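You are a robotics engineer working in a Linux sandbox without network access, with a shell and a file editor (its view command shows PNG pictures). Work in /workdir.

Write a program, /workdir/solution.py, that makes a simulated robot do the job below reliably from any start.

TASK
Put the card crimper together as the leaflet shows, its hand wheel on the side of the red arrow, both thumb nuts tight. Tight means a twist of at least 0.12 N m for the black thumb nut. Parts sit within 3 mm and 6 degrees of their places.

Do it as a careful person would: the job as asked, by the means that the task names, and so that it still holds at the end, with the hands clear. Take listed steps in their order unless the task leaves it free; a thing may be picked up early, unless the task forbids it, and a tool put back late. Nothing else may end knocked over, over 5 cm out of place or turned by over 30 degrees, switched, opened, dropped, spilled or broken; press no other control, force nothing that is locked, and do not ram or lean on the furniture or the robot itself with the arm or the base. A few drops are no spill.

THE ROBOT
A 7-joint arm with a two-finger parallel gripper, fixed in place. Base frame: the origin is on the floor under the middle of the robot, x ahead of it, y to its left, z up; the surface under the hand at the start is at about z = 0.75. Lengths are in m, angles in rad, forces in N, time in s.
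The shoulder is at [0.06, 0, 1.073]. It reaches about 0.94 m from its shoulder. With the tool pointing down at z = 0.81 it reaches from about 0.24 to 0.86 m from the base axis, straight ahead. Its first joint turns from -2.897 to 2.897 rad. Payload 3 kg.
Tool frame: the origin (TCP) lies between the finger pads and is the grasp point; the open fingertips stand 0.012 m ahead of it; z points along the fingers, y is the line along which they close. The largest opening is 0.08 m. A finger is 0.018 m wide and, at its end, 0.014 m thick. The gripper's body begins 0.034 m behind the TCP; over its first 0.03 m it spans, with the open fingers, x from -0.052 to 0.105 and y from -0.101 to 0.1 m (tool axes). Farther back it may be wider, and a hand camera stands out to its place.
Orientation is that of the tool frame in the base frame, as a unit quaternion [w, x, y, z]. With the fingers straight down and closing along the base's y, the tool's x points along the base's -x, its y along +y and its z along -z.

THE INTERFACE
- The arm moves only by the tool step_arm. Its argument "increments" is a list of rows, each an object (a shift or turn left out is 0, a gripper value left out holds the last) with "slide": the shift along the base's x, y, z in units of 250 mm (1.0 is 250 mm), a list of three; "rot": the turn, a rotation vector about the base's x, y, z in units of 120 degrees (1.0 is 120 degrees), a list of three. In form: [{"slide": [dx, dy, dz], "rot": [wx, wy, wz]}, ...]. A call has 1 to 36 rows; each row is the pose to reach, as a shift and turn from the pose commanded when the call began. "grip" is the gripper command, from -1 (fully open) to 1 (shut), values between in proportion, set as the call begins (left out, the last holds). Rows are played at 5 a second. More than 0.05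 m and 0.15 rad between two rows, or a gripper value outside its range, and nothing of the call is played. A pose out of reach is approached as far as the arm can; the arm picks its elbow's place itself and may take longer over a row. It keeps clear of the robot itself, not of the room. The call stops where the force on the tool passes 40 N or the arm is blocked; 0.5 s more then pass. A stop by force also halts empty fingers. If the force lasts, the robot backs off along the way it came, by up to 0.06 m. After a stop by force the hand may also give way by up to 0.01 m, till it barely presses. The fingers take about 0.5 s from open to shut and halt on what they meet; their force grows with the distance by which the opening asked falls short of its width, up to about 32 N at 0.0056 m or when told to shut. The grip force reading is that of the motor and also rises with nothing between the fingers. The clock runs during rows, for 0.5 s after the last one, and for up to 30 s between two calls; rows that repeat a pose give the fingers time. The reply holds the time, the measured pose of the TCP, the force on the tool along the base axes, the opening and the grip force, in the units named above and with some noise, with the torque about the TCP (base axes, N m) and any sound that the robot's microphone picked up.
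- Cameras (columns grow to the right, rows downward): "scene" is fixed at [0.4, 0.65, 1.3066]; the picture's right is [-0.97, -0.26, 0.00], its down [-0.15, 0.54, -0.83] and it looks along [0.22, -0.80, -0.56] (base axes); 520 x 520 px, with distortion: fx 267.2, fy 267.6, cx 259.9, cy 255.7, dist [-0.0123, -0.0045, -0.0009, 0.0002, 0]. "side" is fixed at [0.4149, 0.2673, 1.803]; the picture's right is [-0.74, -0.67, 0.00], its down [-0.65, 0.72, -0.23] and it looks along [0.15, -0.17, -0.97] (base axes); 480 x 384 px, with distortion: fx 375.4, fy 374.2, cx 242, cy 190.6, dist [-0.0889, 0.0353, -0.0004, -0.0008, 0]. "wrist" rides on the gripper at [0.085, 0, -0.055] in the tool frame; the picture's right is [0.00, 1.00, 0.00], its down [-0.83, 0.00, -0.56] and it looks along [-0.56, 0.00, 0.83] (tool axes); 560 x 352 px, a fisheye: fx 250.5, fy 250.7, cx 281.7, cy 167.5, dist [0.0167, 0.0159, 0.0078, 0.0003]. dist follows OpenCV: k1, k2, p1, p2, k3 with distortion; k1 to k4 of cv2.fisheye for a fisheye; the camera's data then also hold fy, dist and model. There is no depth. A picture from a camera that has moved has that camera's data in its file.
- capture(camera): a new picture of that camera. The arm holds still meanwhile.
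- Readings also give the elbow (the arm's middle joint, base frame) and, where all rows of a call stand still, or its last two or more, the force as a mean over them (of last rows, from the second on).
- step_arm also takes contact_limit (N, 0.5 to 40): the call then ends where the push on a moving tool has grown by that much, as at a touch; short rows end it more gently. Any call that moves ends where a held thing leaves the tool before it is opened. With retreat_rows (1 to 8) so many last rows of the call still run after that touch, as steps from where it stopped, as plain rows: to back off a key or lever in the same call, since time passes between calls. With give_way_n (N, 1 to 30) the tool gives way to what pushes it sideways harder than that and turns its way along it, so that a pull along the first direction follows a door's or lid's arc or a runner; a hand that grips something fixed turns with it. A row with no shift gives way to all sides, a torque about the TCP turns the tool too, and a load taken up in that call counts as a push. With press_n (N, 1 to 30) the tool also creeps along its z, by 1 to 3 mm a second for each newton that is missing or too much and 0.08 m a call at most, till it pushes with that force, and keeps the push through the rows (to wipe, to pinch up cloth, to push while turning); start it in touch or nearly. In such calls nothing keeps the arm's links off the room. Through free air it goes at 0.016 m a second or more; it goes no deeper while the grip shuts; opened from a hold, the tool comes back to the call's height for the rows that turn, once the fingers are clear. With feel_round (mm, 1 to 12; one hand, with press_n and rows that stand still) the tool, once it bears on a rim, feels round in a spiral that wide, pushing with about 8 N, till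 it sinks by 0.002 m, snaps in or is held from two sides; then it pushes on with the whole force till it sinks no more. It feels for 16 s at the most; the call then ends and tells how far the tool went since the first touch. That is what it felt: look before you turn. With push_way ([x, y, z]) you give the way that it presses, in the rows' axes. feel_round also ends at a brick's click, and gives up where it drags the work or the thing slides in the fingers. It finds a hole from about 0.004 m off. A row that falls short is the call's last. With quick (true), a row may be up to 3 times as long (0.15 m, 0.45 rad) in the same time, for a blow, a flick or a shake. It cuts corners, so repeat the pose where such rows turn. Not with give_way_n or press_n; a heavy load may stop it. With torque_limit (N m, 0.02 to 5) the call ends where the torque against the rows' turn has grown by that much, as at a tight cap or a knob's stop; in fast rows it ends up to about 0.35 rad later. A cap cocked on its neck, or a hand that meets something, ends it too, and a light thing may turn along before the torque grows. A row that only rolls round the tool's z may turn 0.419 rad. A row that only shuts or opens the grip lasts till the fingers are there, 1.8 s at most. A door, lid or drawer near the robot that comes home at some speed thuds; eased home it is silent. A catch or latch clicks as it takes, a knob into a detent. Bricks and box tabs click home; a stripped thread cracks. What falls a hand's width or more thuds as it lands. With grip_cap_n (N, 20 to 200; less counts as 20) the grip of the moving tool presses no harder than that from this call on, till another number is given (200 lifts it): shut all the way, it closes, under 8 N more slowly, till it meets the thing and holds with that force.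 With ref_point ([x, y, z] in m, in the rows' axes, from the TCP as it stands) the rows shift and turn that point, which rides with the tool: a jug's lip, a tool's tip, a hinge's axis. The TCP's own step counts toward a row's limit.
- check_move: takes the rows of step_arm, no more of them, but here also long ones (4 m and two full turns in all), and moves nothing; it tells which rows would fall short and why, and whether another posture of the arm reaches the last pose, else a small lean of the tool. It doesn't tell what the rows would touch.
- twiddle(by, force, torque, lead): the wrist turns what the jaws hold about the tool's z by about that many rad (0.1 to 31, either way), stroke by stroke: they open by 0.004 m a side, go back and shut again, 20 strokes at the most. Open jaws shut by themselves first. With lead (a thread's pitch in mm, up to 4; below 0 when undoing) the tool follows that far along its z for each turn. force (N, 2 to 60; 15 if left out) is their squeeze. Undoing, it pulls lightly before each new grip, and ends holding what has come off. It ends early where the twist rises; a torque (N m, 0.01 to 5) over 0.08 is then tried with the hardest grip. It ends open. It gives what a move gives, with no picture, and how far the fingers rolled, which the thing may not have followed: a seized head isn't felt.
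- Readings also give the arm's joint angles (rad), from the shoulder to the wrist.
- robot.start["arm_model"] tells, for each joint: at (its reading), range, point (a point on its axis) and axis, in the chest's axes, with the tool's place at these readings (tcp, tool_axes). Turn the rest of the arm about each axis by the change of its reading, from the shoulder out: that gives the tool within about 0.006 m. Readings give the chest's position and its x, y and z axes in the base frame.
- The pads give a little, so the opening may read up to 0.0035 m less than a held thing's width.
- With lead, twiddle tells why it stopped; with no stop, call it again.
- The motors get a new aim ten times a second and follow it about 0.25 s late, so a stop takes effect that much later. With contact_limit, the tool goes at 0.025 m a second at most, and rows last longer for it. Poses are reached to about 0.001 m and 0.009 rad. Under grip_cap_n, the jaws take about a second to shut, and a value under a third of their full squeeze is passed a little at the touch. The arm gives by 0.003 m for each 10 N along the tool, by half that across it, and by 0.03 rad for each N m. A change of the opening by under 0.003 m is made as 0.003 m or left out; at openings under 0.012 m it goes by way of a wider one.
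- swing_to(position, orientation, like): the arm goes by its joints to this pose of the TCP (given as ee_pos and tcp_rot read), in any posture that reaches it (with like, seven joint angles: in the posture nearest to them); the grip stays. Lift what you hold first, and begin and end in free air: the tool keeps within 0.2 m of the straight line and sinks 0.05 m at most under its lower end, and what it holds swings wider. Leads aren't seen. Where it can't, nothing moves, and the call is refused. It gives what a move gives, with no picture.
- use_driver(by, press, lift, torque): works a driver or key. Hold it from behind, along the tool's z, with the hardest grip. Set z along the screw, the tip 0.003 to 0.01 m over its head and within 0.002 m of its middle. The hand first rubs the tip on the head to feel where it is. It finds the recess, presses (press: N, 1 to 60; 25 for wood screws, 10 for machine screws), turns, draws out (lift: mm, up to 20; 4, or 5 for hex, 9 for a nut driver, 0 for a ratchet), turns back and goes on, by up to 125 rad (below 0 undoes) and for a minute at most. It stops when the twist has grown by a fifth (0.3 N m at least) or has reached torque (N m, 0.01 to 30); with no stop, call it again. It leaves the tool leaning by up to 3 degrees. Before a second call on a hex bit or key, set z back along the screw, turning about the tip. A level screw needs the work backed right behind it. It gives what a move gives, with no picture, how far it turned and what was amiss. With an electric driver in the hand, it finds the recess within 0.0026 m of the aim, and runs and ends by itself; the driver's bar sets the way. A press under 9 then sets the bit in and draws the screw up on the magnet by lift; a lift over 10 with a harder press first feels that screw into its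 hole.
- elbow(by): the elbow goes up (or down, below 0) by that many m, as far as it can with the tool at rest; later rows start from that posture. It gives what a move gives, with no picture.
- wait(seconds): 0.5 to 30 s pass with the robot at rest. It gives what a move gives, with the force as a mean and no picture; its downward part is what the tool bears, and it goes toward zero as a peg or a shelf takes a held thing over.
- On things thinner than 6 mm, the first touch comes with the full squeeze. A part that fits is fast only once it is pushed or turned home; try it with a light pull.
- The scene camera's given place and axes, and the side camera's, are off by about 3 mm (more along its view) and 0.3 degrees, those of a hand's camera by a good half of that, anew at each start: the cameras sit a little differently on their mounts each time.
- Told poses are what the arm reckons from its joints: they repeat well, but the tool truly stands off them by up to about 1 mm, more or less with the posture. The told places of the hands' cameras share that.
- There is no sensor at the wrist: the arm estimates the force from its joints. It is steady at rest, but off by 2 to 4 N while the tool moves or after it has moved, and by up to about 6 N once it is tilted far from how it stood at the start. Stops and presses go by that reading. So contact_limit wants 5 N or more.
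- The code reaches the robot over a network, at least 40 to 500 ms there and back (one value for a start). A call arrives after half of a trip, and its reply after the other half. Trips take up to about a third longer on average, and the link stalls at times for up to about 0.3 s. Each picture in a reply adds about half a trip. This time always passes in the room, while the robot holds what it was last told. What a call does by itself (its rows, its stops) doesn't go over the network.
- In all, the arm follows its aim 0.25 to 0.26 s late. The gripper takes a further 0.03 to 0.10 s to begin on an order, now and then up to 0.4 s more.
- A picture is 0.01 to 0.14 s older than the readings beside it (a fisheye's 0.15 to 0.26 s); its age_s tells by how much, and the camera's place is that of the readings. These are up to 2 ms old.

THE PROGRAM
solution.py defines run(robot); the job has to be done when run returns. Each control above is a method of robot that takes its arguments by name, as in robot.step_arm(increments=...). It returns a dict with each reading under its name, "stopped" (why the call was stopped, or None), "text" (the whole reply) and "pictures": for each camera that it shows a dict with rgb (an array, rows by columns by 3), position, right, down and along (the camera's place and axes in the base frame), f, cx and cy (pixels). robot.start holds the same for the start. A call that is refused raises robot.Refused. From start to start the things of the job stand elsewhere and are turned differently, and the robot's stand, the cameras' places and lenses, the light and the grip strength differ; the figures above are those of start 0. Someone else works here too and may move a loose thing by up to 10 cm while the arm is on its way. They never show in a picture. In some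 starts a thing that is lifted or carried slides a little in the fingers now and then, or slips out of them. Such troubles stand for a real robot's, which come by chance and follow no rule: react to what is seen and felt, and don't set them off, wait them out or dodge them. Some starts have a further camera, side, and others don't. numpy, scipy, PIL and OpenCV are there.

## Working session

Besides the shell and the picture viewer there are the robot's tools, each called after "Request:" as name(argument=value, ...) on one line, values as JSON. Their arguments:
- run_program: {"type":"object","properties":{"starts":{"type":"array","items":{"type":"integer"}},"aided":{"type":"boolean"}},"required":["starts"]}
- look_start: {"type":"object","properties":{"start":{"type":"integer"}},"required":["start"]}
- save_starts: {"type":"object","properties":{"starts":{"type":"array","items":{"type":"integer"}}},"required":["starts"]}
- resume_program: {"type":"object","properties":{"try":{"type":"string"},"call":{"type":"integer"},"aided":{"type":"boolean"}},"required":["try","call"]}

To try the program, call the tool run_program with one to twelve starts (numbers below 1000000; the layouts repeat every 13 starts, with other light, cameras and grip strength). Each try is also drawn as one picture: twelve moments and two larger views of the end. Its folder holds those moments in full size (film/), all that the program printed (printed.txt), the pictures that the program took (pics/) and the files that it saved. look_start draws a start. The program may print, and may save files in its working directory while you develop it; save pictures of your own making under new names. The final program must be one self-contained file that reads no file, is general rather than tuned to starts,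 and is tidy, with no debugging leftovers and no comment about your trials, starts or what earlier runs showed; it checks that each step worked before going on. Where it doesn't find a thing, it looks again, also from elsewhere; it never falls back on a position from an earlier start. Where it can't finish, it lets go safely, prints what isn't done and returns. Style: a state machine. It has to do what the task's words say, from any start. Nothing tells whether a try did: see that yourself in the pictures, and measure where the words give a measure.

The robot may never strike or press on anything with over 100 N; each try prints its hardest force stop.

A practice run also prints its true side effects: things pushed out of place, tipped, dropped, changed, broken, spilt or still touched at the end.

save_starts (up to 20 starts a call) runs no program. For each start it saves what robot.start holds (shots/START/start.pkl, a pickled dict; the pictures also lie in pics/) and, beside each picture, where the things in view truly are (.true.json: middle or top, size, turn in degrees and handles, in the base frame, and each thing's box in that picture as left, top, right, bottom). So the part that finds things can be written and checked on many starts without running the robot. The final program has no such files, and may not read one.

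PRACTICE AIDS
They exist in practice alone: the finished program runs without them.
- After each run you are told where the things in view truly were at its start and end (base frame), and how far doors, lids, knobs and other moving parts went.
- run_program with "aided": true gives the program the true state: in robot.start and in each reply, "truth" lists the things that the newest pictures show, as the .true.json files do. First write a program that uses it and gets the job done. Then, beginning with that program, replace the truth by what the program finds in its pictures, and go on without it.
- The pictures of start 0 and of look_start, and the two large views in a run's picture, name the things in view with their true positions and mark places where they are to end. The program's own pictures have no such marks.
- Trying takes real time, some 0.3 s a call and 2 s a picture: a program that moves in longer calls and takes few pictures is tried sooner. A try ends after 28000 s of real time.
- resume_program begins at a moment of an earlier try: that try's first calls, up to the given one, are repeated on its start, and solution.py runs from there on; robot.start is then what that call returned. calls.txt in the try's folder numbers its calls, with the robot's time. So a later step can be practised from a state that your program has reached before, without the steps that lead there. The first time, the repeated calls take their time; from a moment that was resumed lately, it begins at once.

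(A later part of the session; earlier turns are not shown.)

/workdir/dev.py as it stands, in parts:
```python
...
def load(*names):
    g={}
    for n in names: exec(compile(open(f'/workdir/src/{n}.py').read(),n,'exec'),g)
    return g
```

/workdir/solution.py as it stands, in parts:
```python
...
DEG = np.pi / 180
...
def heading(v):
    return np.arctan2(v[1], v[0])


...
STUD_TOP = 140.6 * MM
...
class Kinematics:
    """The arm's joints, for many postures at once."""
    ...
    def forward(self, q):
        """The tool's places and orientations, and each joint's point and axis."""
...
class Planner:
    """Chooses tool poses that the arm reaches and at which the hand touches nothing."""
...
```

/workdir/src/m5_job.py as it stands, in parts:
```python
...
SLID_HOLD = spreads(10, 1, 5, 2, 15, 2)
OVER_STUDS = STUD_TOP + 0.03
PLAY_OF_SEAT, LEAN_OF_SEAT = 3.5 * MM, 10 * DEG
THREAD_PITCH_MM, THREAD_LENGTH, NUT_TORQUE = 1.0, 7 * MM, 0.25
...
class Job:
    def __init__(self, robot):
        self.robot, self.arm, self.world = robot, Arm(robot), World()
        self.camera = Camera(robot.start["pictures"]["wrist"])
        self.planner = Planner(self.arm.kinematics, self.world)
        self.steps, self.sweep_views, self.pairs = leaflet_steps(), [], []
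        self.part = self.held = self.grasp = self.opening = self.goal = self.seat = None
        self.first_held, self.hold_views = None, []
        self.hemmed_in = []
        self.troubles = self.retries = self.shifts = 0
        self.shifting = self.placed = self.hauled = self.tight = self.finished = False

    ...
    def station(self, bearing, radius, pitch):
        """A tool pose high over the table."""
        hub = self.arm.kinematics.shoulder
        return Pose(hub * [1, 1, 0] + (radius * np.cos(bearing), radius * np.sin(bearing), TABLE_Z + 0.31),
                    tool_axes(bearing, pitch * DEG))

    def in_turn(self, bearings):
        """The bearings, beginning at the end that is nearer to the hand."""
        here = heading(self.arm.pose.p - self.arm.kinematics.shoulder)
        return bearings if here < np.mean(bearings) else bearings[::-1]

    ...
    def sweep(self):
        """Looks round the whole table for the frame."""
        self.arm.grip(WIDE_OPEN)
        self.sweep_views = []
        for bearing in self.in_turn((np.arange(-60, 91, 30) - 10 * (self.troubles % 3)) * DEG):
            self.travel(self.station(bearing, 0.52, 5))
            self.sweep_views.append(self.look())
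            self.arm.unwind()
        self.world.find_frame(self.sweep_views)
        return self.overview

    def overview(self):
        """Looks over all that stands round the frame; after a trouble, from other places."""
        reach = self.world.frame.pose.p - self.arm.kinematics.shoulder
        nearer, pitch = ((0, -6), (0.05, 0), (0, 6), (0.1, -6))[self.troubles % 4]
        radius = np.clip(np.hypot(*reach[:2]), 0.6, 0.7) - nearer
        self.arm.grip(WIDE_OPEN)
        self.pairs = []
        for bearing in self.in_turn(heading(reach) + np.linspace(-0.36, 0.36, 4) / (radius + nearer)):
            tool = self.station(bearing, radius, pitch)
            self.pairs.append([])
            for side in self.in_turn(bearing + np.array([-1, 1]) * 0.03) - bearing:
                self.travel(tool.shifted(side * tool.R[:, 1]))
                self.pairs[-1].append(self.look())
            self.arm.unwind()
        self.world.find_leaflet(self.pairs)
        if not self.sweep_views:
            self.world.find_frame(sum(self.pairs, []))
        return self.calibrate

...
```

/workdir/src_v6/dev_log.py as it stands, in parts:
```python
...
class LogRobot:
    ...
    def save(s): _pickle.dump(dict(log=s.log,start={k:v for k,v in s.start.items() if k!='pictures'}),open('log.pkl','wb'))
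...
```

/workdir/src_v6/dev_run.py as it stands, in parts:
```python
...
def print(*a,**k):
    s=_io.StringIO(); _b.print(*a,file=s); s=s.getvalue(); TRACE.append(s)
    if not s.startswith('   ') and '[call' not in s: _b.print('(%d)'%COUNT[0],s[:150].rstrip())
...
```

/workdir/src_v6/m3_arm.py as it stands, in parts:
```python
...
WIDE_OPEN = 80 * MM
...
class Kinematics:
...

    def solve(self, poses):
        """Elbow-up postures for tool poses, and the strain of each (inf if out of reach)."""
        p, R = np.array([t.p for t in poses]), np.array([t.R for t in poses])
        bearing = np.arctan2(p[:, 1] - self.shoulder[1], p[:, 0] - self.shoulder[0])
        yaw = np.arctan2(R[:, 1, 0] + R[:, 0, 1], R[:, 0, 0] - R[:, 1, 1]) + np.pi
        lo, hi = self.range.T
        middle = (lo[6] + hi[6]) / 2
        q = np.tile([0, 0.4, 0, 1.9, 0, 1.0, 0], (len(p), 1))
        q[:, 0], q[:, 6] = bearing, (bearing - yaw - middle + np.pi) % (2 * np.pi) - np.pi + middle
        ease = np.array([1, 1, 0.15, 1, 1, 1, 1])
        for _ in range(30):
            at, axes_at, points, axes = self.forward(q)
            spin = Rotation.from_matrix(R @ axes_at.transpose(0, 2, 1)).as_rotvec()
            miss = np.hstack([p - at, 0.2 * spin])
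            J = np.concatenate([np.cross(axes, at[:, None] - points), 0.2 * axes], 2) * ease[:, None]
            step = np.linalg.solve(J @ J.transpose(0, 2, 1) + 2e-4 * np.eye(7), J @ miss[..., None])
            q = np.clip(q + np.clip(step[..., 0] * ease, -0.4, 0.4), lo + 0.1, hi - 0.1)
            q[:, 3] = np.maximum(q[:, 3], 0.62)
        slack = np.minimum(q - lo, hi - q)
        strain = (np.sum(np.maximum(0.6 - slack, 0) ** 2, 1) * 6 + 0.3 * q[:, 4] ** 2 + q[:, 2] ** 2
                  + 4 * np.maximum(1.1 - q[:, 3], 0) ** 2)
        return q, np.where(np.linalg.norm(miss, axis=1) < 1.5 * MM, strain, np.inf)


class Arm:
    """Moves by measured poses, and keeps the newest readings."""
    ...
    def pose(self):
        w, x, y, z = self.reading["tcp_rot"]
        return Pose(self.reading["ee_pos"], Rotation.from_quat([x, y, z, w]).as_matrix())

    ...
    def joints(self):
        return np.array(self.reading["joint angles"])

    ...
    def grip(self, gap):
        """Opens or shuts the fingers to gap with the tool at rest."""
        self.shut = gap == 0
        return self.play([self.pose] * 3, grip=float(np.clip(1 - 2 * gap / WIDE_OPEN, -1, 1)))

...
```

```bash
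cd /workdir && python3 - <<'EOF'
from PIL import Image, ImageDraw
import glob
W=130
S=Image.new('RGB',(W*12,W*12))
for r,s in enumerate(range(166,178)):
    for c,f in enumerate(sorted(glob.glob(f'runs/027_start{s}/film/*.png'))[:12]):
        im=Image.open(f).convert('RGB').resize((W,W)); ImageDraw.Draw(im).text((2,2),f'{s} '+f.split('_')[-1][:-4],fill=(255,255,0)); S.paste(im,(c*W,r*W))
S.save('/tmp/sheet027.png')
EOF
```

```text
(no output)
```

View /tmp/sheet027.png

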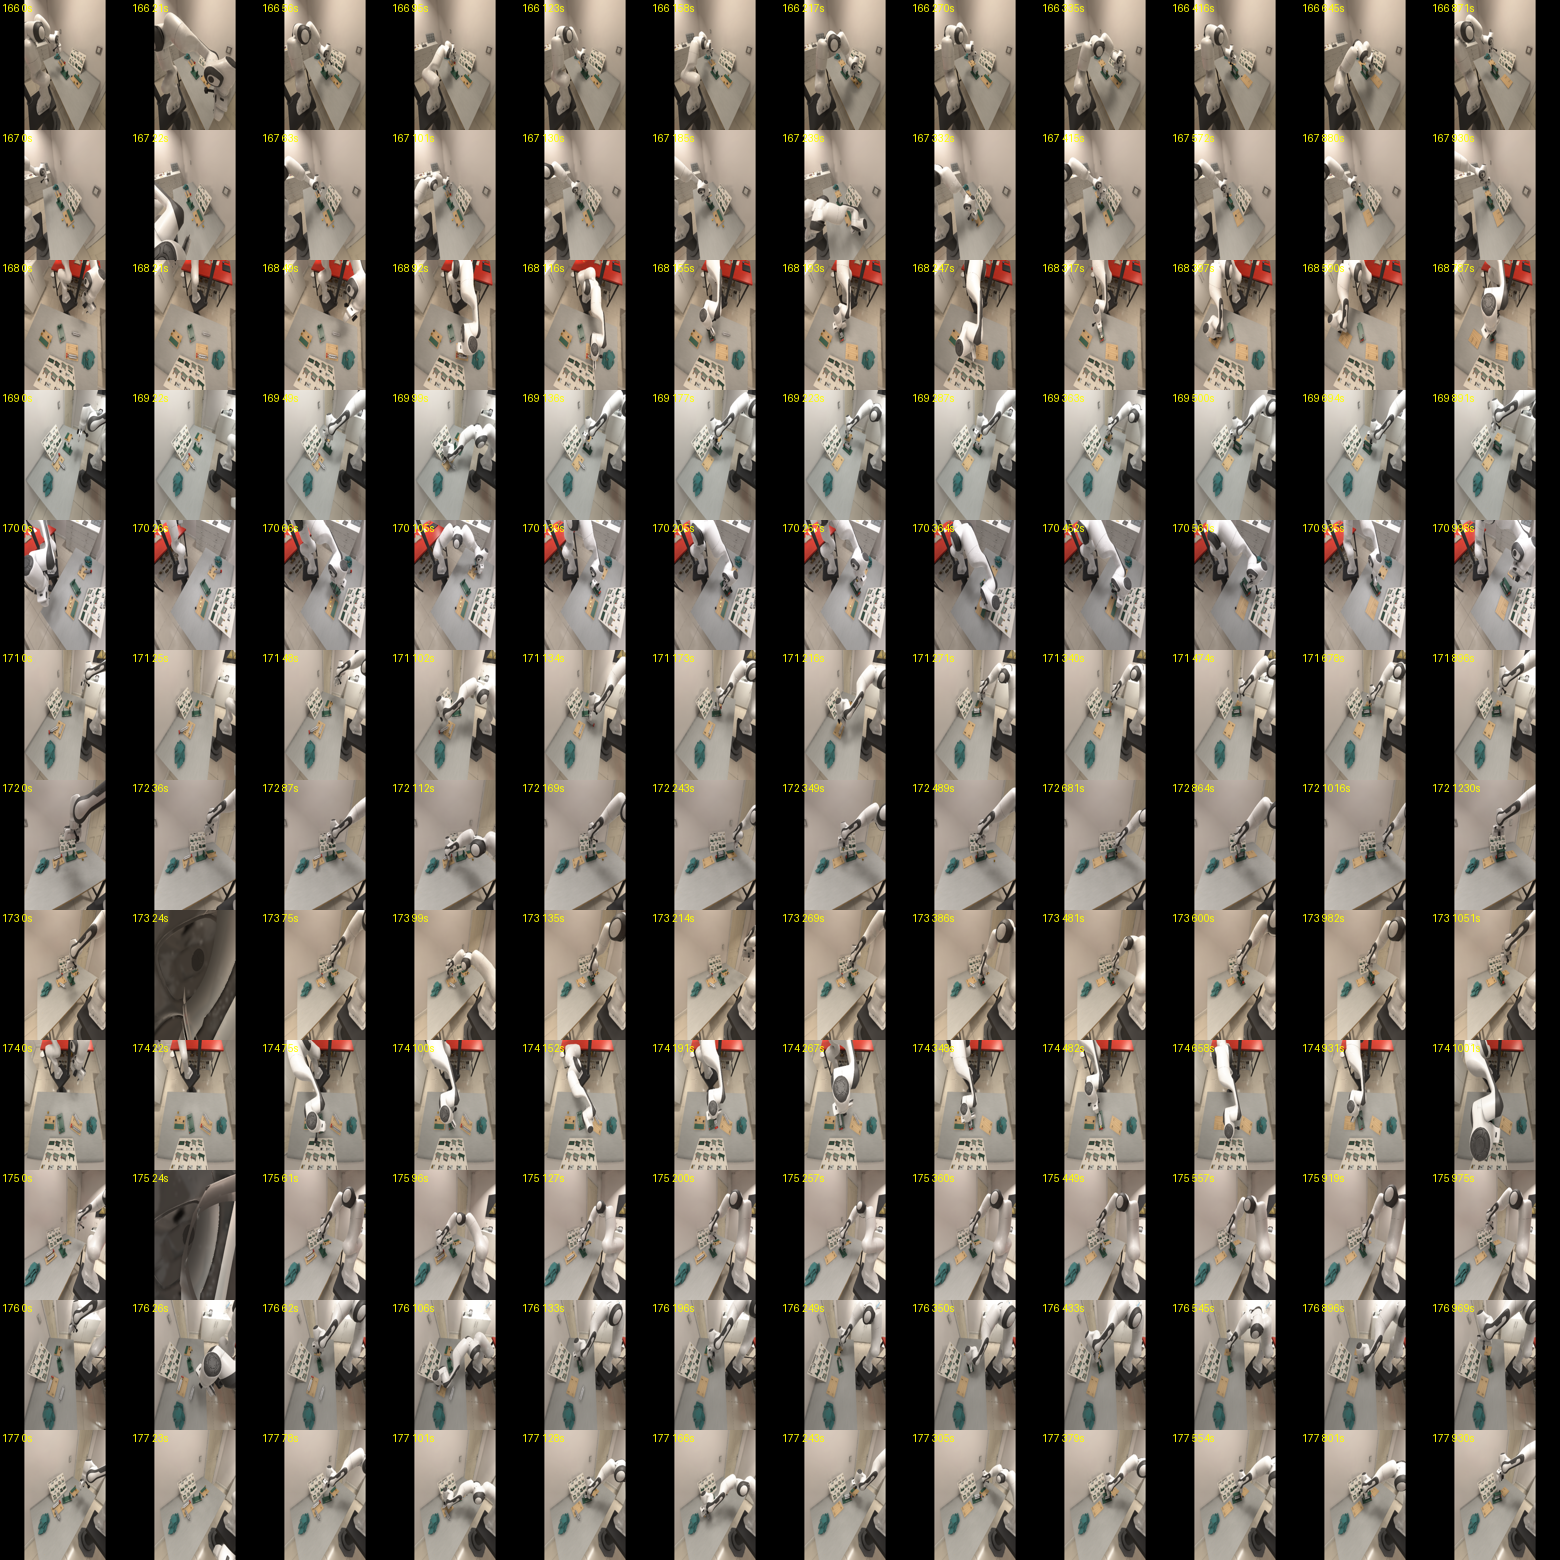

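```bash
cd /workdir && cat > camclear.py <<'EOF'
import sys,glob,pickle,json,re,runpy,numpy as np
G=runpy.run_path('solution.py'); globals().update({k:v for k,v in G.items() if not k.startswith('__')})
def seg(p,a,b):
    t=np.clip(np.sum((p-a)*(b-a),-1)/(np.sum((b-a)**2,-1)+1e-12),0,1)
    return np.linalg.norm(a+t[:,None]*(b-a)-p,axis=-1)
for d in sorted(sum([glob.glob('runs/%s_start*'%r) for r in sys.argv[1:]],[])):
    L=pickle.load(open(d+'/log.pkl','rb')); K=Kinematics(L['start'])
    cam=np.array(json.load(open(d+'/pics/000_scene.json'))['position'])
    marks=[(int(m.group(2)),m.group(1)) for m in re.finditer(r'^([A-Z_]+) \[call (\d+)',open(d+'/trace.txt').read(),re.M)]
    q0=np.array(L['start']['joint angles']); res={}; start=None
    for n,(name,kw,r) in enumerate(L['calls']):
        if not isinstance(r,dict) or 'joint angles' not in r: continue
        q1=np.array(r['joint angles']); Q=np.linspace(q0,q1,20); q0=q1
        p,R,pts,ax=K.forward(Q)
        chain=[pts[:,k] for k in (0,2,3,5,6)]+[p-0.08*R[:,:,2]]
        dist=np.min([seg(cam,a,b) for a,b in zip(chain,chain[1:])],0)
        if start is None: start=dist[0]
        st=[m for c,m in marks if c<=n][-1]
        res[st]=min(res.get(st,9),dist.min())
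    s=int(d.split('start')[1])
    print(s,'L%d'%(s%13),cam.round(2),'start %.2f'%start,{k:round(float(v),2) for k,v in sorted(res.items(),key=lambda kv:kv[1]) if v<0.25})
EOF
OMP_NUM_THREADS=1 python3 camclear.py 023 025 026
```

```text
130 L0 [0.4  0.5  1.31] start 0.65 {'OVERVIEW': 0.12, 'SWEEP': 0.15, 'CALIBRATE': 0.17}
131 L1 [ 0.4  -0.65  1.47] start 0.49 {}
132 L2 [ 0.22 -0.5   1.47] start 0.52 {'SWEEP': 0.23, 'OVERVIEW': 0.23}
133 L3 [0.05 0.5  1.31] start 0.50 {'OVERVIEW': 0.06, 'SWEEP': 0.06}
134 L4 [0.22 0.5  1.31] start 0.55 {'OVERVIEW': 0.07, 'SWEEP': 0.08}
135 L5 [0.22 0.65 1.47] start 0.51 {'OVERVIEW': 0.22, 'CALIBRATE': 0.24}
136 L6 [0.4  0.65 1.47] start 0.82 {}
137 L7 [0.4  0.65 1.47] start 0.36 {}
138 L8 [0.22 0.5  1.47] start 0.50 {'OVERVIEW': 0.2, 'SWEEP': 0.21}
139 L9 [ 0.22 -0.5   1.47] start 0.54 {'SWEEP': 0.23}
140 L10 [0.4  0.5  1.47] start 0.26 {'OVERVIEW': 0.24, 'CALIBRATE': 0.24, 'SWEEP': 0.25}
141 L11 [0.22 0.5  1.31] start 0.50 {'OVERVIEW': 0.07, 'SWEEP': 0.08, 'CALIBRATE': 0.22}
142 L12 [0.05 0.65 1.31] start 0.23 {'OVERVIEW': 0.15, 'CALIBRATE': 0.15, 'SWEEP': 0.18}
143 L0 [ 0.05 -0.65  1.47] start 0.61 {}
144 L1 [ 0.22 -0.5   1.47] start 0.52 {'OVERVIEW': 0.21, 'CALIBRATE': 0.22, 'SWEEP': 0.23}
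145 L2 [0.4  0.65 1.47] start 0.80 {}
146 L3 [0.05 0.5  1.31] start 0.48 {'SWEEP': 0.06, 'OVERVIEW': 0.06}
147 L4 [ 0.4  -0.65  1.47] start 0.73 {}
148 L5 [ 0.4  -0.65  1.47] start 0.73 {}
149 L6 [0.05 0.5  1.31] start 0.50 {'SWEEP': 0.06, 'OVERVIEW': 0.06}
150 L7 [0.4  0.65 1.47] start 0.46 {}
151 L8 [0.22 0.65 1.31] start 0.32 {'SWEEP': 0.2}
152 L9 [0.4  0.5  1.47] start 0.67 {'OVERVIEW': 0.24, 'SWEEP': 0.25, 'CALIBRATE': 0.25}
153 L10 [ 0.4  -0.5   1.47] start 0.61 {'OVERVIEW': 0.24, 'SWEEP': 0.25}
154 L11 [ 0.4  -0.5   1.47] start 0.57 {'SWEEP': 0.25}
155 L12 [0.22 0.5  1.47] start 0.30 {'OVERVIEW': 0.19, 'SWEEP': 0.21, 'CALIBRATE': 0.23, 'RETIGHTEN': 0.24}
156 L0 [0.4  0.65 1.31] start 0.70 {'OVERVIEW': 0.22}
157 L1 [ 0.05 -0.5   1.31] start 0.39 {'OVERVIEW': 0.1, 'CALIBRATE': 0.1, 'ALIGN': 0.23, 'PICK': 0.24, 'EXAMINE': 0.24}
158 L2 [0.05 0.65 1.31] start 0.64 {'SWEEP': 0.18, 'OVERVIEW': 0.18}
159 L3 [ 0.05 -0.65  1.47] start 0.61 {}
160 L4 [0.05 0.5  1.31] start 0.44 {'SWEEP': 0.06}
161 L5 [0.22 0.5  1.47] start 0.36 {'OVERVIEW': 0.2, 'SWEEP': 0.21, 'CALIBRATE': 0.22}
162 L6 [0.05 0.5  1.31] start 0.50 {'SWEEP': 0.06, 'OVERVIEW': 0.06}
163 L7 [0.05 0.65 1.31] start 0.41 {'CALIBRATE': 0.11, 'OVERVIEW': 0.11, 'SWEEP': 0.18, 'EXAMINE': 0.23, 'PICK': 0.23}
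164 L8 [ 0.22 -0.5   1.47] start 0.53 {'OVERVIEW': 0.23, 'SWEEP': 0.23}
165 L9 [0.22 0.65 1.47] start 0.64 {}
```

```bash
cd /workdir && ls shots | wc -l; python3 - <<'EOF'
import glob,json,collections,numpy as np
c=collections.defaultdict(set)
for f in glob.glob('runs/*/pics/000_scene.json'):
    s=int(f.split('start')[1].split('/')[0]); j=json.load(open(f))
    c[s%13].add(tuple(np.round(j['position'],2).tolist()))
for k in sorted(c): print(k,c[k])
EOF
cat start0/pics/000_scene.json | head -c 700; python3 - <<'EOF'
import pickle,glob
f=glob.glob('/workdir/shots/*/start.pkl')[0]; s=pickle.load(open(f,'rb')); print(); print(s.keys(), {k:list(v) for k,v in s['pictures'].items()})
EOF
```

```text
21
0 {(0.05, -0.5, 1.47), (0.05, -0.65, 1.47), (0.22, -0.65, 1.47), (0.4, 0.65, 1.31), (0.4, 0.65, 1.47), (0.4, 0.5, 1.31)}
1 {(0.4, -0.65, 1.47), (0.22, -0.5, 1.47), (0.05, -0.5, 1.31), (0.22, -0.65, 1.47), (0.05, 0.5, 1.47), (0.4, -0.65, 1.31)}
2 {(0.05, 0.65, 1.31), (0.22, -0.5, 1.47), (0.05, -0.65, 1.31), (0.4, -0.5, 1.47), (0.4, 0.65, 1.47)}
3 {(0.05, -0.5, 1.31), (0.05, -0.5, 1.47), (0.22, -0.65, 1.47), (0.05, -0.65, 1.47), (0.05, 0.5, 1.31)}
4 {(0.4, -0.65, 1.47), (0.4, -0.5, 1.47), (0.22, 0.5, 1.31), (0.4, 0.65, 1.47), (0.05, 0.5, 1.31)}
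5 {(0.4, -0.65, 1.47), (0.05, 0.65, 1.47), (0.4, -0.5, 1.47), (0.22, 0.65, 1.47), (0.22, 0.65, 1.31), (0.4, 0.65, 1.47), (0.22, 0.5, 1.47)}
6 {(0.4, -0.65, 1.47), (0.4, -0.5, 1.47), (0.4, 0.65, 1.47), (0.05, 0.5, 1.31), (0.05, 0.5, 1.47)}
7 {(0.05, 0.65, 1.31), (0.4, 0.65, 1.31), (0.05, 0.65, 1.47), (0.4, 0.65, 1.47)}
8 {(0.22, -0.5, 1.47), (0.22, 0.65, 1.47), (0.4, 0.65, 1.31), (0.22, 0.65, 1.31), (0.22, 0.5, 1.47)}
9 {(0.22, -0.5, 1.47), (0.22, 0.65, 1.47), (0.22, 0.5, 1.31), (0.22, 0.5, 1.47), (0.4, 0.5, 1.47)}
10 {(0.4, -0.65, 1.47), (0.22, -0.5, 1.47), (0.4, -0.5, 1.47), (0.05, -0.5, 1.47), (0.4, 0.5, 1.47)}
11 {(0.4, -0.5, 1.47), (0.05, 0.5, 1.31), (0.22, 0.5, 1.31), (0.4, 0.65, 1.47)}
12 {(0.05, 0.65, 1.31), (0.05, 0.65, 1.47), (0.4, 0.65, 1.47), (0.22, 0.5, 1.47), (0.05, 0.5, 1.31)}
{"position": [0.4, 0.65, 1.3066], "right": [-0.9652, -0.2615, 0.0], "down": [-0.1461, 0.5393, -0.8294], "along": [0.2169, -0.8005, -0.5587], "f": 267.2, "cx": 259.9, "cy": 255.7, "fy": 267.6, "dist": [-0.0123, -0.0045, -0.0009, 0.0002, 0], "model": "radial", "age_s": 0.034}
dict_keys(['stopped', 'text', 't', 'ee_pos', 'tcp_rot', 'wrist_force', 'ft_torque', 'finger_gap', 'gripper_force', 'joint angles', 'elbow', 'chest position', 'chest axes', 'pictures', 'arm_model']) {'scene': ['position', 'right', 'down', 'along', 'f', 'cx', 'cy', 'fy', 'dist', 'model', 'age_s', 'rgb'], 'wrist': ['position', 'right', 'down', 'along', 'f', 'cx', 'cy', 'fy', 'dist', 'model', 'age_s', 'rgb'], 'side': ['position', 'right', 'down', 'along', 'f', 'cx', 'cy', 'fy', 'dist', 'model', 'age_s', 'rgb']}
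```

```bash
cd /workdir && sed -n 52,110p runs/027_start173/calls.txt | tr '\n' ';'; echo; ls runs/027_start173/pics | grep png | sed -n 20,34p | tr '\n' ' '; echo; sed -n 48,95p runs/027_start175/calls.txt | tr '\n' ';'; echo; ls runs/027_start175/pics | grep png | sed -n 20,34p | tr '\n' ' '; cat runs/027_start173/printed.txt
```

```text
52 96.7 s step_arm;53 99.1 s step_arm;54 100.5 s step_arm;55 102.3 s step_arm;56 104.0 s step_arm;57 109.4 s step_arm;58 109.5 s capture;59 112.5 s step_arm;60 112.6 s capture;61 114.8 s step_arm;62 118.4 s step_arm;63 118.6 s capture;64 120.0 s step_arm;65 120.8 s step_arm;66 121.6 s step_arm;67 125.3 s step_arm;68 134.8 s step_arm;69 136.1 s step_arm;70 153.1 s step_arm;71 154.2 s step_arm;72 171.2 s step_arm;73 172.8 s wait;74 176.0 s step_arm;75 177.9 s step_arm;76 178.0 s capture;77 179.9 s wait;78 180.9 s step_arm;79 182.4 s step_arm;80 182.4 s capture;81 184.4 s wait;82 185.2 s step_arm;83 190.6 s step_arm;84 193.8 s step_arm;85 196.1 s step_arm;86 197.7 s step_arm;87 198.9 s step_arm;88 200.8 s step_arm;89 202.4 s wait;90 206.4 s step_arm;91 207.9 s step_arm;92 213.7 s step_arm;93 213.8 s capture;94 216.6 s swing_to;95 219.2 s step_arm;96 219.3 s capture;97 222.1 s step_arm;98 222.1 s capture;99 224.9 s step_arm;100 225.0 s capture;101 227.8 s step_arm;102 227.9 s capture;103 230.2 s swing_to;104 232.8 s step_arm;105 232.9 s capture;106 235.8 s step_arm;107 239.2 s step_arm;108 239.3 s capture;109 241.1 s step_arm;110 241.2 s capture;
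048_wrist.png 050_wrist.png 056_wrist.png 059_wrist.png 064_wrist.png 073_wrist.png 075_wrist.png 079_wrist.png 096_wrist.png 101_wrist.png 117_wrist.png 120_wrist.png 122_wrist.png 124_wrist.png 127_wrist.png 
48 89.3 s capture;49 93.8 s step_arm;50 95.8 s step_arm;51 95.9 s capture;52 97.1 s step_arm;53 99.5 s step_arm;54 100.8 s step_arm;55 102.6 s step_arm;56 103.4 s step_arm;57 107.8 s step_arm;58 107.8 s capture;59 110.7 s step_arm;60 110.8 s capture;61 112.9 s step_arm;62 116.5 s step_arm;63 116.5 s capture;64 118.1 s step_arm;65 118.8 s step_arm;66 119.6 s step_arm;67 127.0 s step_arm;68 131.1 s step_arm;69 137.9 s step_arm;70 139.2 s step_arm;71 144.7 s step_arm;72 146.0 s step_arm;73 151.5 s step_arm;74 153.1 s wait;75 157.0 s step_arm;76 159.1 s step_arm;77 159.2 s capture;78 162.0 s step_arm;79 162.0 s capture;80 164.3 s step_arm;81 167.7 s step_arm;82 167.7 s capture;83 169.1 s step_arm;84 169.8 s step_arm;85 170.6 s step_arm;86 176.2 s step_arm;87 186.9 s step_arm;88 188.1 s step_arm;89 191.6 s step_arm;90 193.0 s step_arm;91 194.4 s elbow;92 199.9 s step_arm;93 202.1 s step_arm;94 202.1 s capture;95 206.1 s step_arm;
049_wrist.png 052_wrist.png 058_wrist.png 061_wrist.png 065_wrist.png 073_wrist.png 076_wrist.png 079_wrist.png 098_wrist.png 100_wrist.png 104_wrist.png 118_wrist.png 120_wrist.png 124_wrist.png 126_wrist.png insert: the hand wheel roller does not go in
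align: the hand wheel roller sits askew in the fingers
align: the hand wheel roller sits askew in the fingers
The crimper is together and both thumb nuts are tight.
```

```bash
cd /workdir && python3 - <<'EOF'
from PIL import Image, ImageDraw
import glob
S=Image.new('RGB',(560*3,352*4))
for r,(s,want) in enumerate(((173,(51,58,60,63,76,80)),(175,(51,58,60,63,77,82)))):
    caps=[int(l.split()[0]) for l in open(f'runs/027_start{s}/calls.txt') if 'capture' in l]
    pics=sorted(glob.glob(f'runs/027_start{s}/pics/*_wrist.png'))[1:]
    print(len(caps),len(pics))
    for k,c in enumerate(want):
        im=Image.open(pics[caps.index(c)]).convert('RGB'); ImageDraw.Draw(im).text((5,5),f'{s} call {c}',fill=(255,255,0)); S.paste(im,(k%3*560,(r*2+k//3)*352))
S.save('/tmp/ins.png')
EOF
```

```text
104 104
92 92
```

View /tmp/ins.png

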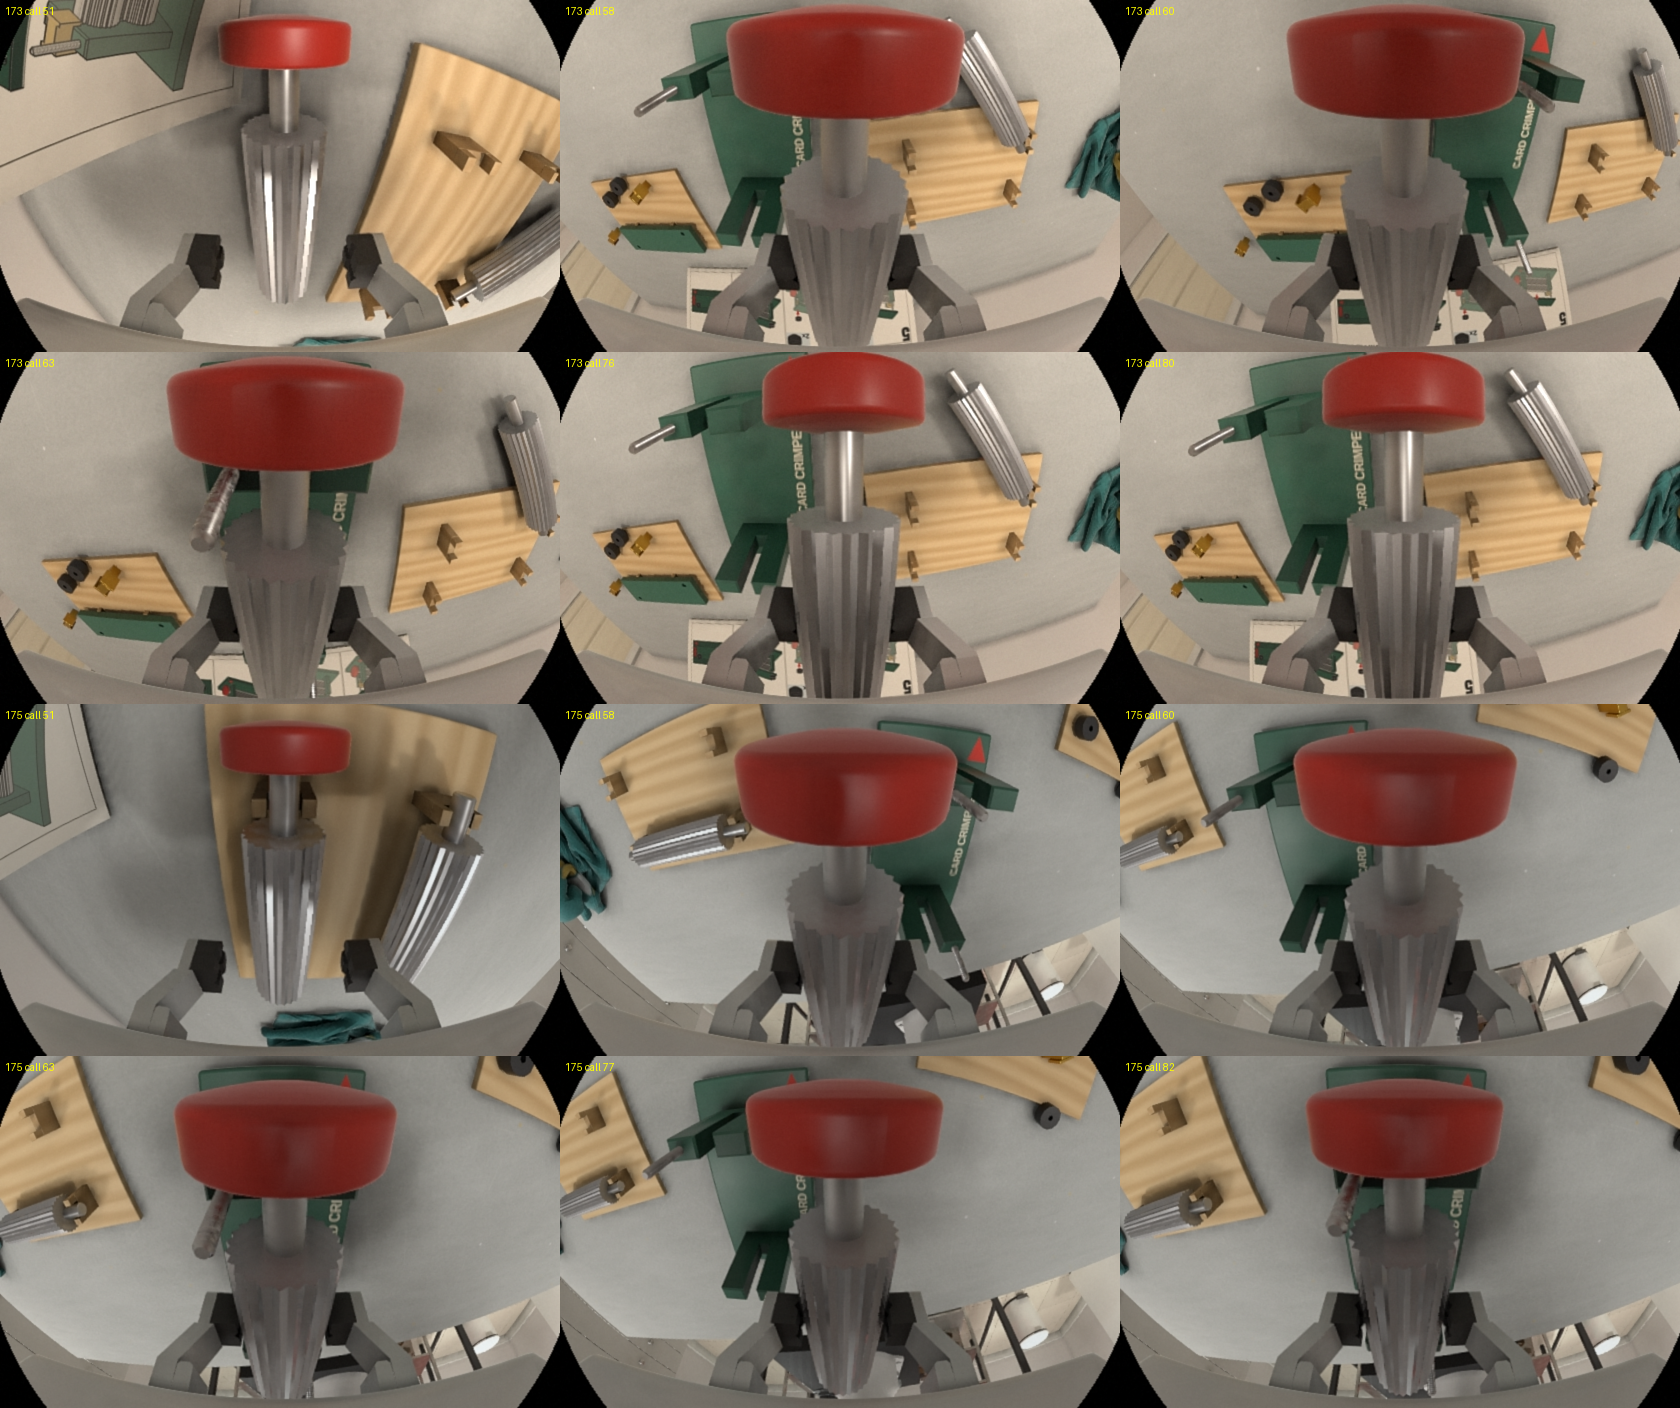

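```bash
cd /workdir && python3 - <<'EOF'
def sub(f,a,b):
    s=open(f).read(); assert s.count(a)==1,(f,a); open(f,'w').write(s.replace(a,b))
sub('src/m3_arm.py','''    def solve(self, poses):
''','''    def clearance(self, q, places):
        """For each posture, how near the middle of the forearm and wrist comes to any of the places."""
        p, R, points, axes = self.forward(q)
        elbow, wrist, tool_axis = points[:, 3], points[:, 5], R[:, :, 2]
        head = p + tool_axis * np.sum((wrist - p) * tool_axis, 1, keepdims=True)
        middles = np.concatenate([np.linspace(elbow, wrist, 6), [wrist + 0.08 * axes[:, 5], head]])
        return np.linalg.norm(middles[:, :, None] - places, axis=-1).min((0, 2))

    def solve(self, poses):
''')
sub('src/m5_job.py','''    def in_turn(self, bearings):
''','''    def free_arc(self, middle, ends, radius, pitch):
        """The ends of an arc of stations, cut short where the arm would come near a fixed camera."""
        kinematics, bearings = self.arm.kinematics, np.linspace(*ends, 61)
        postures = kinematics.solve([self.station(bearing, radius, pitch) for bearing in bearings])[0]
        barred = bearings[kinematics.clearance(postures, self.fixed_cameras) < CAMERA_ROOM]
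        return barred[barred < middle].max(initial=ends[0]), barred[barred >= middle].min(initial=ends[1])

    def in_turn(self, bearings):
''')
sub('src/m5_job.py','''        for bearing in self.in_turn((np.arange(-60, 91, 30) - 10 * (self.troubles % 3)) * DEG):
''','''        ends = self.free_arc(0, (np.array([-60, 90]) - 10 * (self.troubles % 3)) * DEG, 0.52, 5)
        for bearing in self.in_turn(np.linspace(*ends, 6)):
''')
sub('src/m5_job.py','''        radius = np.clip(np.hypot(*reach[:2]), 0.6, 0.7) - nearer
        self.arm.grip(WIDE_OPEN)
        self.pairs = []
        for bearing in self.in_turn(heading(reach) + np.linspace(-0.36, 0.36, 4) / (radius + nearer)):
            tool = self.station(bearing, radius, pitch)
            self.pairs.append([])
            for side in self.in_turn(bearing + np.array([-1, 1]) * 0.03) - bearing:
''','''        middle, distance = heading(reach), np.clip(np.hypot(*reach[:2]), 0.6, 0.7)
        wished = middle + np.array([-0.39, 0.39]) / distance
        for radius in distance - nearer - np.array([0, 0.04, 0.08]):
            first, last = self.free_arc(middle, wished, radius, pitch)
            if min(middle - first, last - middle) * distance > 0.15:
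                break
        self.arm.grip(WIDE_OPEN)
        self.pairs = []
        for bearing in self.in_turn(np.linspace(first + HALF_PAIR / distance, last - HALF_PAIR / distance, 4)):
            tool = self.station(bearing, radius, pitch)
            self.pairs.append([])
            for side in self.in_turn(bearing + np.array([-1, 1]) * HALF_PAIR) - bearing:
''')
sub('src/m5_job.py','''OVER_STUDS = STUD_TOP + 0.03
''','''OVER_STUDS, CAMERA_ROOM, HALF_PAIR = STUD_TOP + 0.03, 0.13, 0.03
''')
sub('src/m5_job.py','''        self.planner = Planner(self.arm.kinematics, self.world)
''','''        self.fixed_cameras = np.array([picture["position"] for name, picture in robot.start["pictures"].items()
                                       if name != "wrist"])
        self.planner = Planner(self.arm.kinematics, self.world)
''')
EOF
./final.sh; cat > arc_t.py <<'EOF'
import runpy,pickle,glob,json,itertools,numpy as np,collections
G=runpy.run_path('solution.py'); globals().update({k:v for k,v in G.items() if not k.startswith('__')})
seen=collections.defaultdict(set)
for f in glob.glob('runs/*/pics/000_scene.json'):
    s=int(f.split('start')[1].split('/')[0]); seen[s%13].add(tuple(np.round(json.load(open(f))['position'],2).tolist()))
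for s in range(153,166):
    d=glob.glob('runs/02[56]_start%d'%s)[0]; L=pickle.load(open(d+'/log.pkl','rb'))
    fr=[f for f in L['fits'] if f[1]=='FRAME' and 35<f[0]<48][-1][2]
    class R: start=L['start']
    job=Job.__new__(Job); job.arm=Arm(R); K=job.arm.kinematics
    reach=fr-K.shoulder; middle,distance=heading(reach),np.clip(np.hypot(*reach[:2]),0.6,0.7)
    print('L%d frame bearing %.0f r %.2f hand bearing %.0f'%(s%13,middle/DEG,np.hypot(*reach[:2]),heading(job.arm.pose.p-K.shoulder)/DEG))
    for cam in itertools.product((0.05,0.22,0.4),(-0.65,-0.5,0.5,0.65),(1.31,1.47)):
        job.fixed_cameras=np.array([cam]); c0=K.clearance(job.arm.joints[None],job.fixed_cameras)[0]
        e=job.free_arc(0,np.array([-60,90])*DEG,0.52,5)
        wished=middle+np.array([-0.39,0.39])/distance
        for radius in distance-np.array([0,0.04,0.08]):
            a,b=job.free_arc(middle,wished,radius,-6)
            if min(middle-a,b-middle)*distance>0.15: break
        if abs(b-a-np.ptp(wished))>1e-6 or radius<distance or (np.ptp(e)<149*DEG and cam in seen[s%13]):
            print('   ',cam,'SEEN' if cam in seen[s%13] else '    ','start %.2f'%c0,'sweep',(np.array(e)/DEG).round(),'overview inset %.2f'%(distance-radius),((np.array([a,b])-middle)*distance).round(2))
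EOF
OMP_NUM_THREADS=1 python3 arc_t.py
```

```text
L10 frame bearing 14 r 0.50 hand bearing 53
    (0.4, 0.5, 1.31)      start 0.13 sweep [-60.  47.] overview inset 0.00 [-0.39  0.3 ]
L11 frame bearing 10 r 0.56 hand bearing 7
    (0.05, 0.5, 1.31) SEEN start 0.47 sweep [-60.  67.] overview inset 0.00 [-0.39  0.39]
    (0.22, 0.5, 1.31) SEEN start 0.40 sweep [-60.  50.] overview inset 0.00 [-0.39  0.39]
    (0.4, 0.5, 1.31)      start 0.40 sweep [-60.  47.] overview inset 0.00 [-0.39  0.32]
L12 frame bearing 55 r 0.56 hand bearing 94
    (0.05, 0.5, 1.31) SEEN start 0.09 sweep [-60.  67.] overview inset 0.08 [-0.39  0.16]
    (0.05, 0.65, 1.31) SEEN start 0.13 sweep [-60.  87.] overview inset 0.00 [-0.39  0.29]
    (0.22, 0.5, 1.31)      start 0.21 sweep [-60.  50.] overview inset 0.08 [-0.39  0.  ]
    (0.22, 0.65, 1.31)      start 0.23 sweep [-60.  90.] overview inset 0.00 [-0.39  0.16]
    (0.4, 0.5, 1.31)      start 0.38 sweep [-60.  47.] overview inset 0.08 [-0.01  0.  ]
L0 frame bearing 7 r 0.58 hand bearing -10
    (0.4, 0.5, 1.31) SEEN start 0.48 sweep [-60.  47.] overview inset 0.00 [-0.39  0.36]
L1 frame bearing -44 r 0.57 hand bearing -33
    (0.05, -0.5, 1.31) SEEN start 0.39 sweep [-60.  90.] overview inset 0.00 [-0.36  0.39]
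    (0.22, -0.65, 1.31)      start 0.45 sweep [-60.  90.] overview inset 0.00 [-0.27  0.39]
    (0.22, -0.5, 1.31)      start 0.32 sweep [-60.  90.] overview inset 0.00 [-0.17  0.39]
    (0.4, -0.5, 1.31)      start 0.25 sweep [-47.  90.] overview inset 0.08 [-0.06  0.39]
L2 frame bearing 1 r 0.58 hand bearing 10
    (0.05, 0.65, 1.31) SEEN start 0.61 sweep [-60.  87.] overview inset 0.00 [-0.39  0.39]
L3 frame bearing 18 r 0.64 hand bearing 41
    (0.05, 0.5, 1.31) SEEN start 0.32 sweep [-60.  67.] overview inset 0.00 [-0.39  0.39]
    (0.22, 0.5, 1.31)      start 0.23 sweep [-60.  50.] overview inset 0.00 [-0.39  0.38]
    (0.4, 0.5, 1.31)      start 0.23 sweep [-60.  47.] overview inset 0.00 [-0.39  0.22]
L4 frame bearing 1 r 0.50 hand bearing 30
    (0.05, 0.5, 1.31) SEEN start 0.36 sweep [-60.  67.] overview inset 0.00 [-0.39  0.39]
    (0.22, 0.5, 1.31) SEEN start 0.30 sweep [-60.  50.] overview inset 0.00 [-0.39  0.39]
L5 frame bearing 56 r 0.74 hand bearing 38
    (0.05, 0.5, 1.31)      start 0.33 sweep [-60.  67.] overview inset 0.00 [-0.39  0.26]
    (0.05, 0.65, 1.31)      start 0.44 sweep [-60.  87.] overview inset 0.00 [-0.39  0.22]
    (0.22, 0.5, 1.31)      start 0.23 sweep [-60.  50.] overview inset 0.08 [-0.01  0.  ]
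    (0.22, 0.65, 1.31) SEEN start 0.37 sweep [-60.  90.] overview inset 0.08 [-0.39  0.14]
    (0.4, 0.5, 1.31)      start 0.22 sweep [-60.  47.] overview inset 0.08 [-0.01  0.  ]
    (0.4, 0.65, 1.31)      start 0.37 sweep [-60.  90.] overview inset 0.08 [-0.39  0.39]
L6 frame bearing 1 r 0.51 hand bearing -1
    (0.05, 0.5, 1.31) SEEN start 0.51 sweep [-60.  67.] overview inset 0.00 [-0.39  0.39]
L7 frame bearing 53 r 0.60 hand bearing 60
    (0.05, 0.5, 1.31)      start 0.23 sweep [-60.  67.] overview inset 0.00 [-0.39  0.17]
    (0.05, 0.65, 1.31) SEEN start 0.36 sweep [-60.  87.] overview inset 0.00 [-0.39  0.31]
    (0.22, 0.5, 1.31)      start 0.18 sweep [-60.  50.] overview inset 0.08 [-0.39  0.03]
    (0.22, 0.65, 1.31)      start 0.32 sweep [-60.  90.] overview inset 0.00 [-0.39  0.17]
    (0.4, 0.5, 1.31)      start 0.23 sweep [-60.  47.] overview inset 0.08 [-0.01  0.  ]
L8 frame bearing 18 r 0.64 hand bearing 29
    (0.22, 0.5, 1.31)      start 0.28 sweep [-60.  50.] overview inset 0.00 [-0.39  0.38]
    (0.4, 0.5, 1.31)      start 0.28 sweep [-60.  47.] overview inset 0.00 [-0.39  0.22]
L9 frame bearing 5 r 0.55 hand bearing 5
    (0.22, 0.5, 1.31) SEEN start 0.45 sweep [-60.  50.] overview inset 0.00 [-0.39  0.39]
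```

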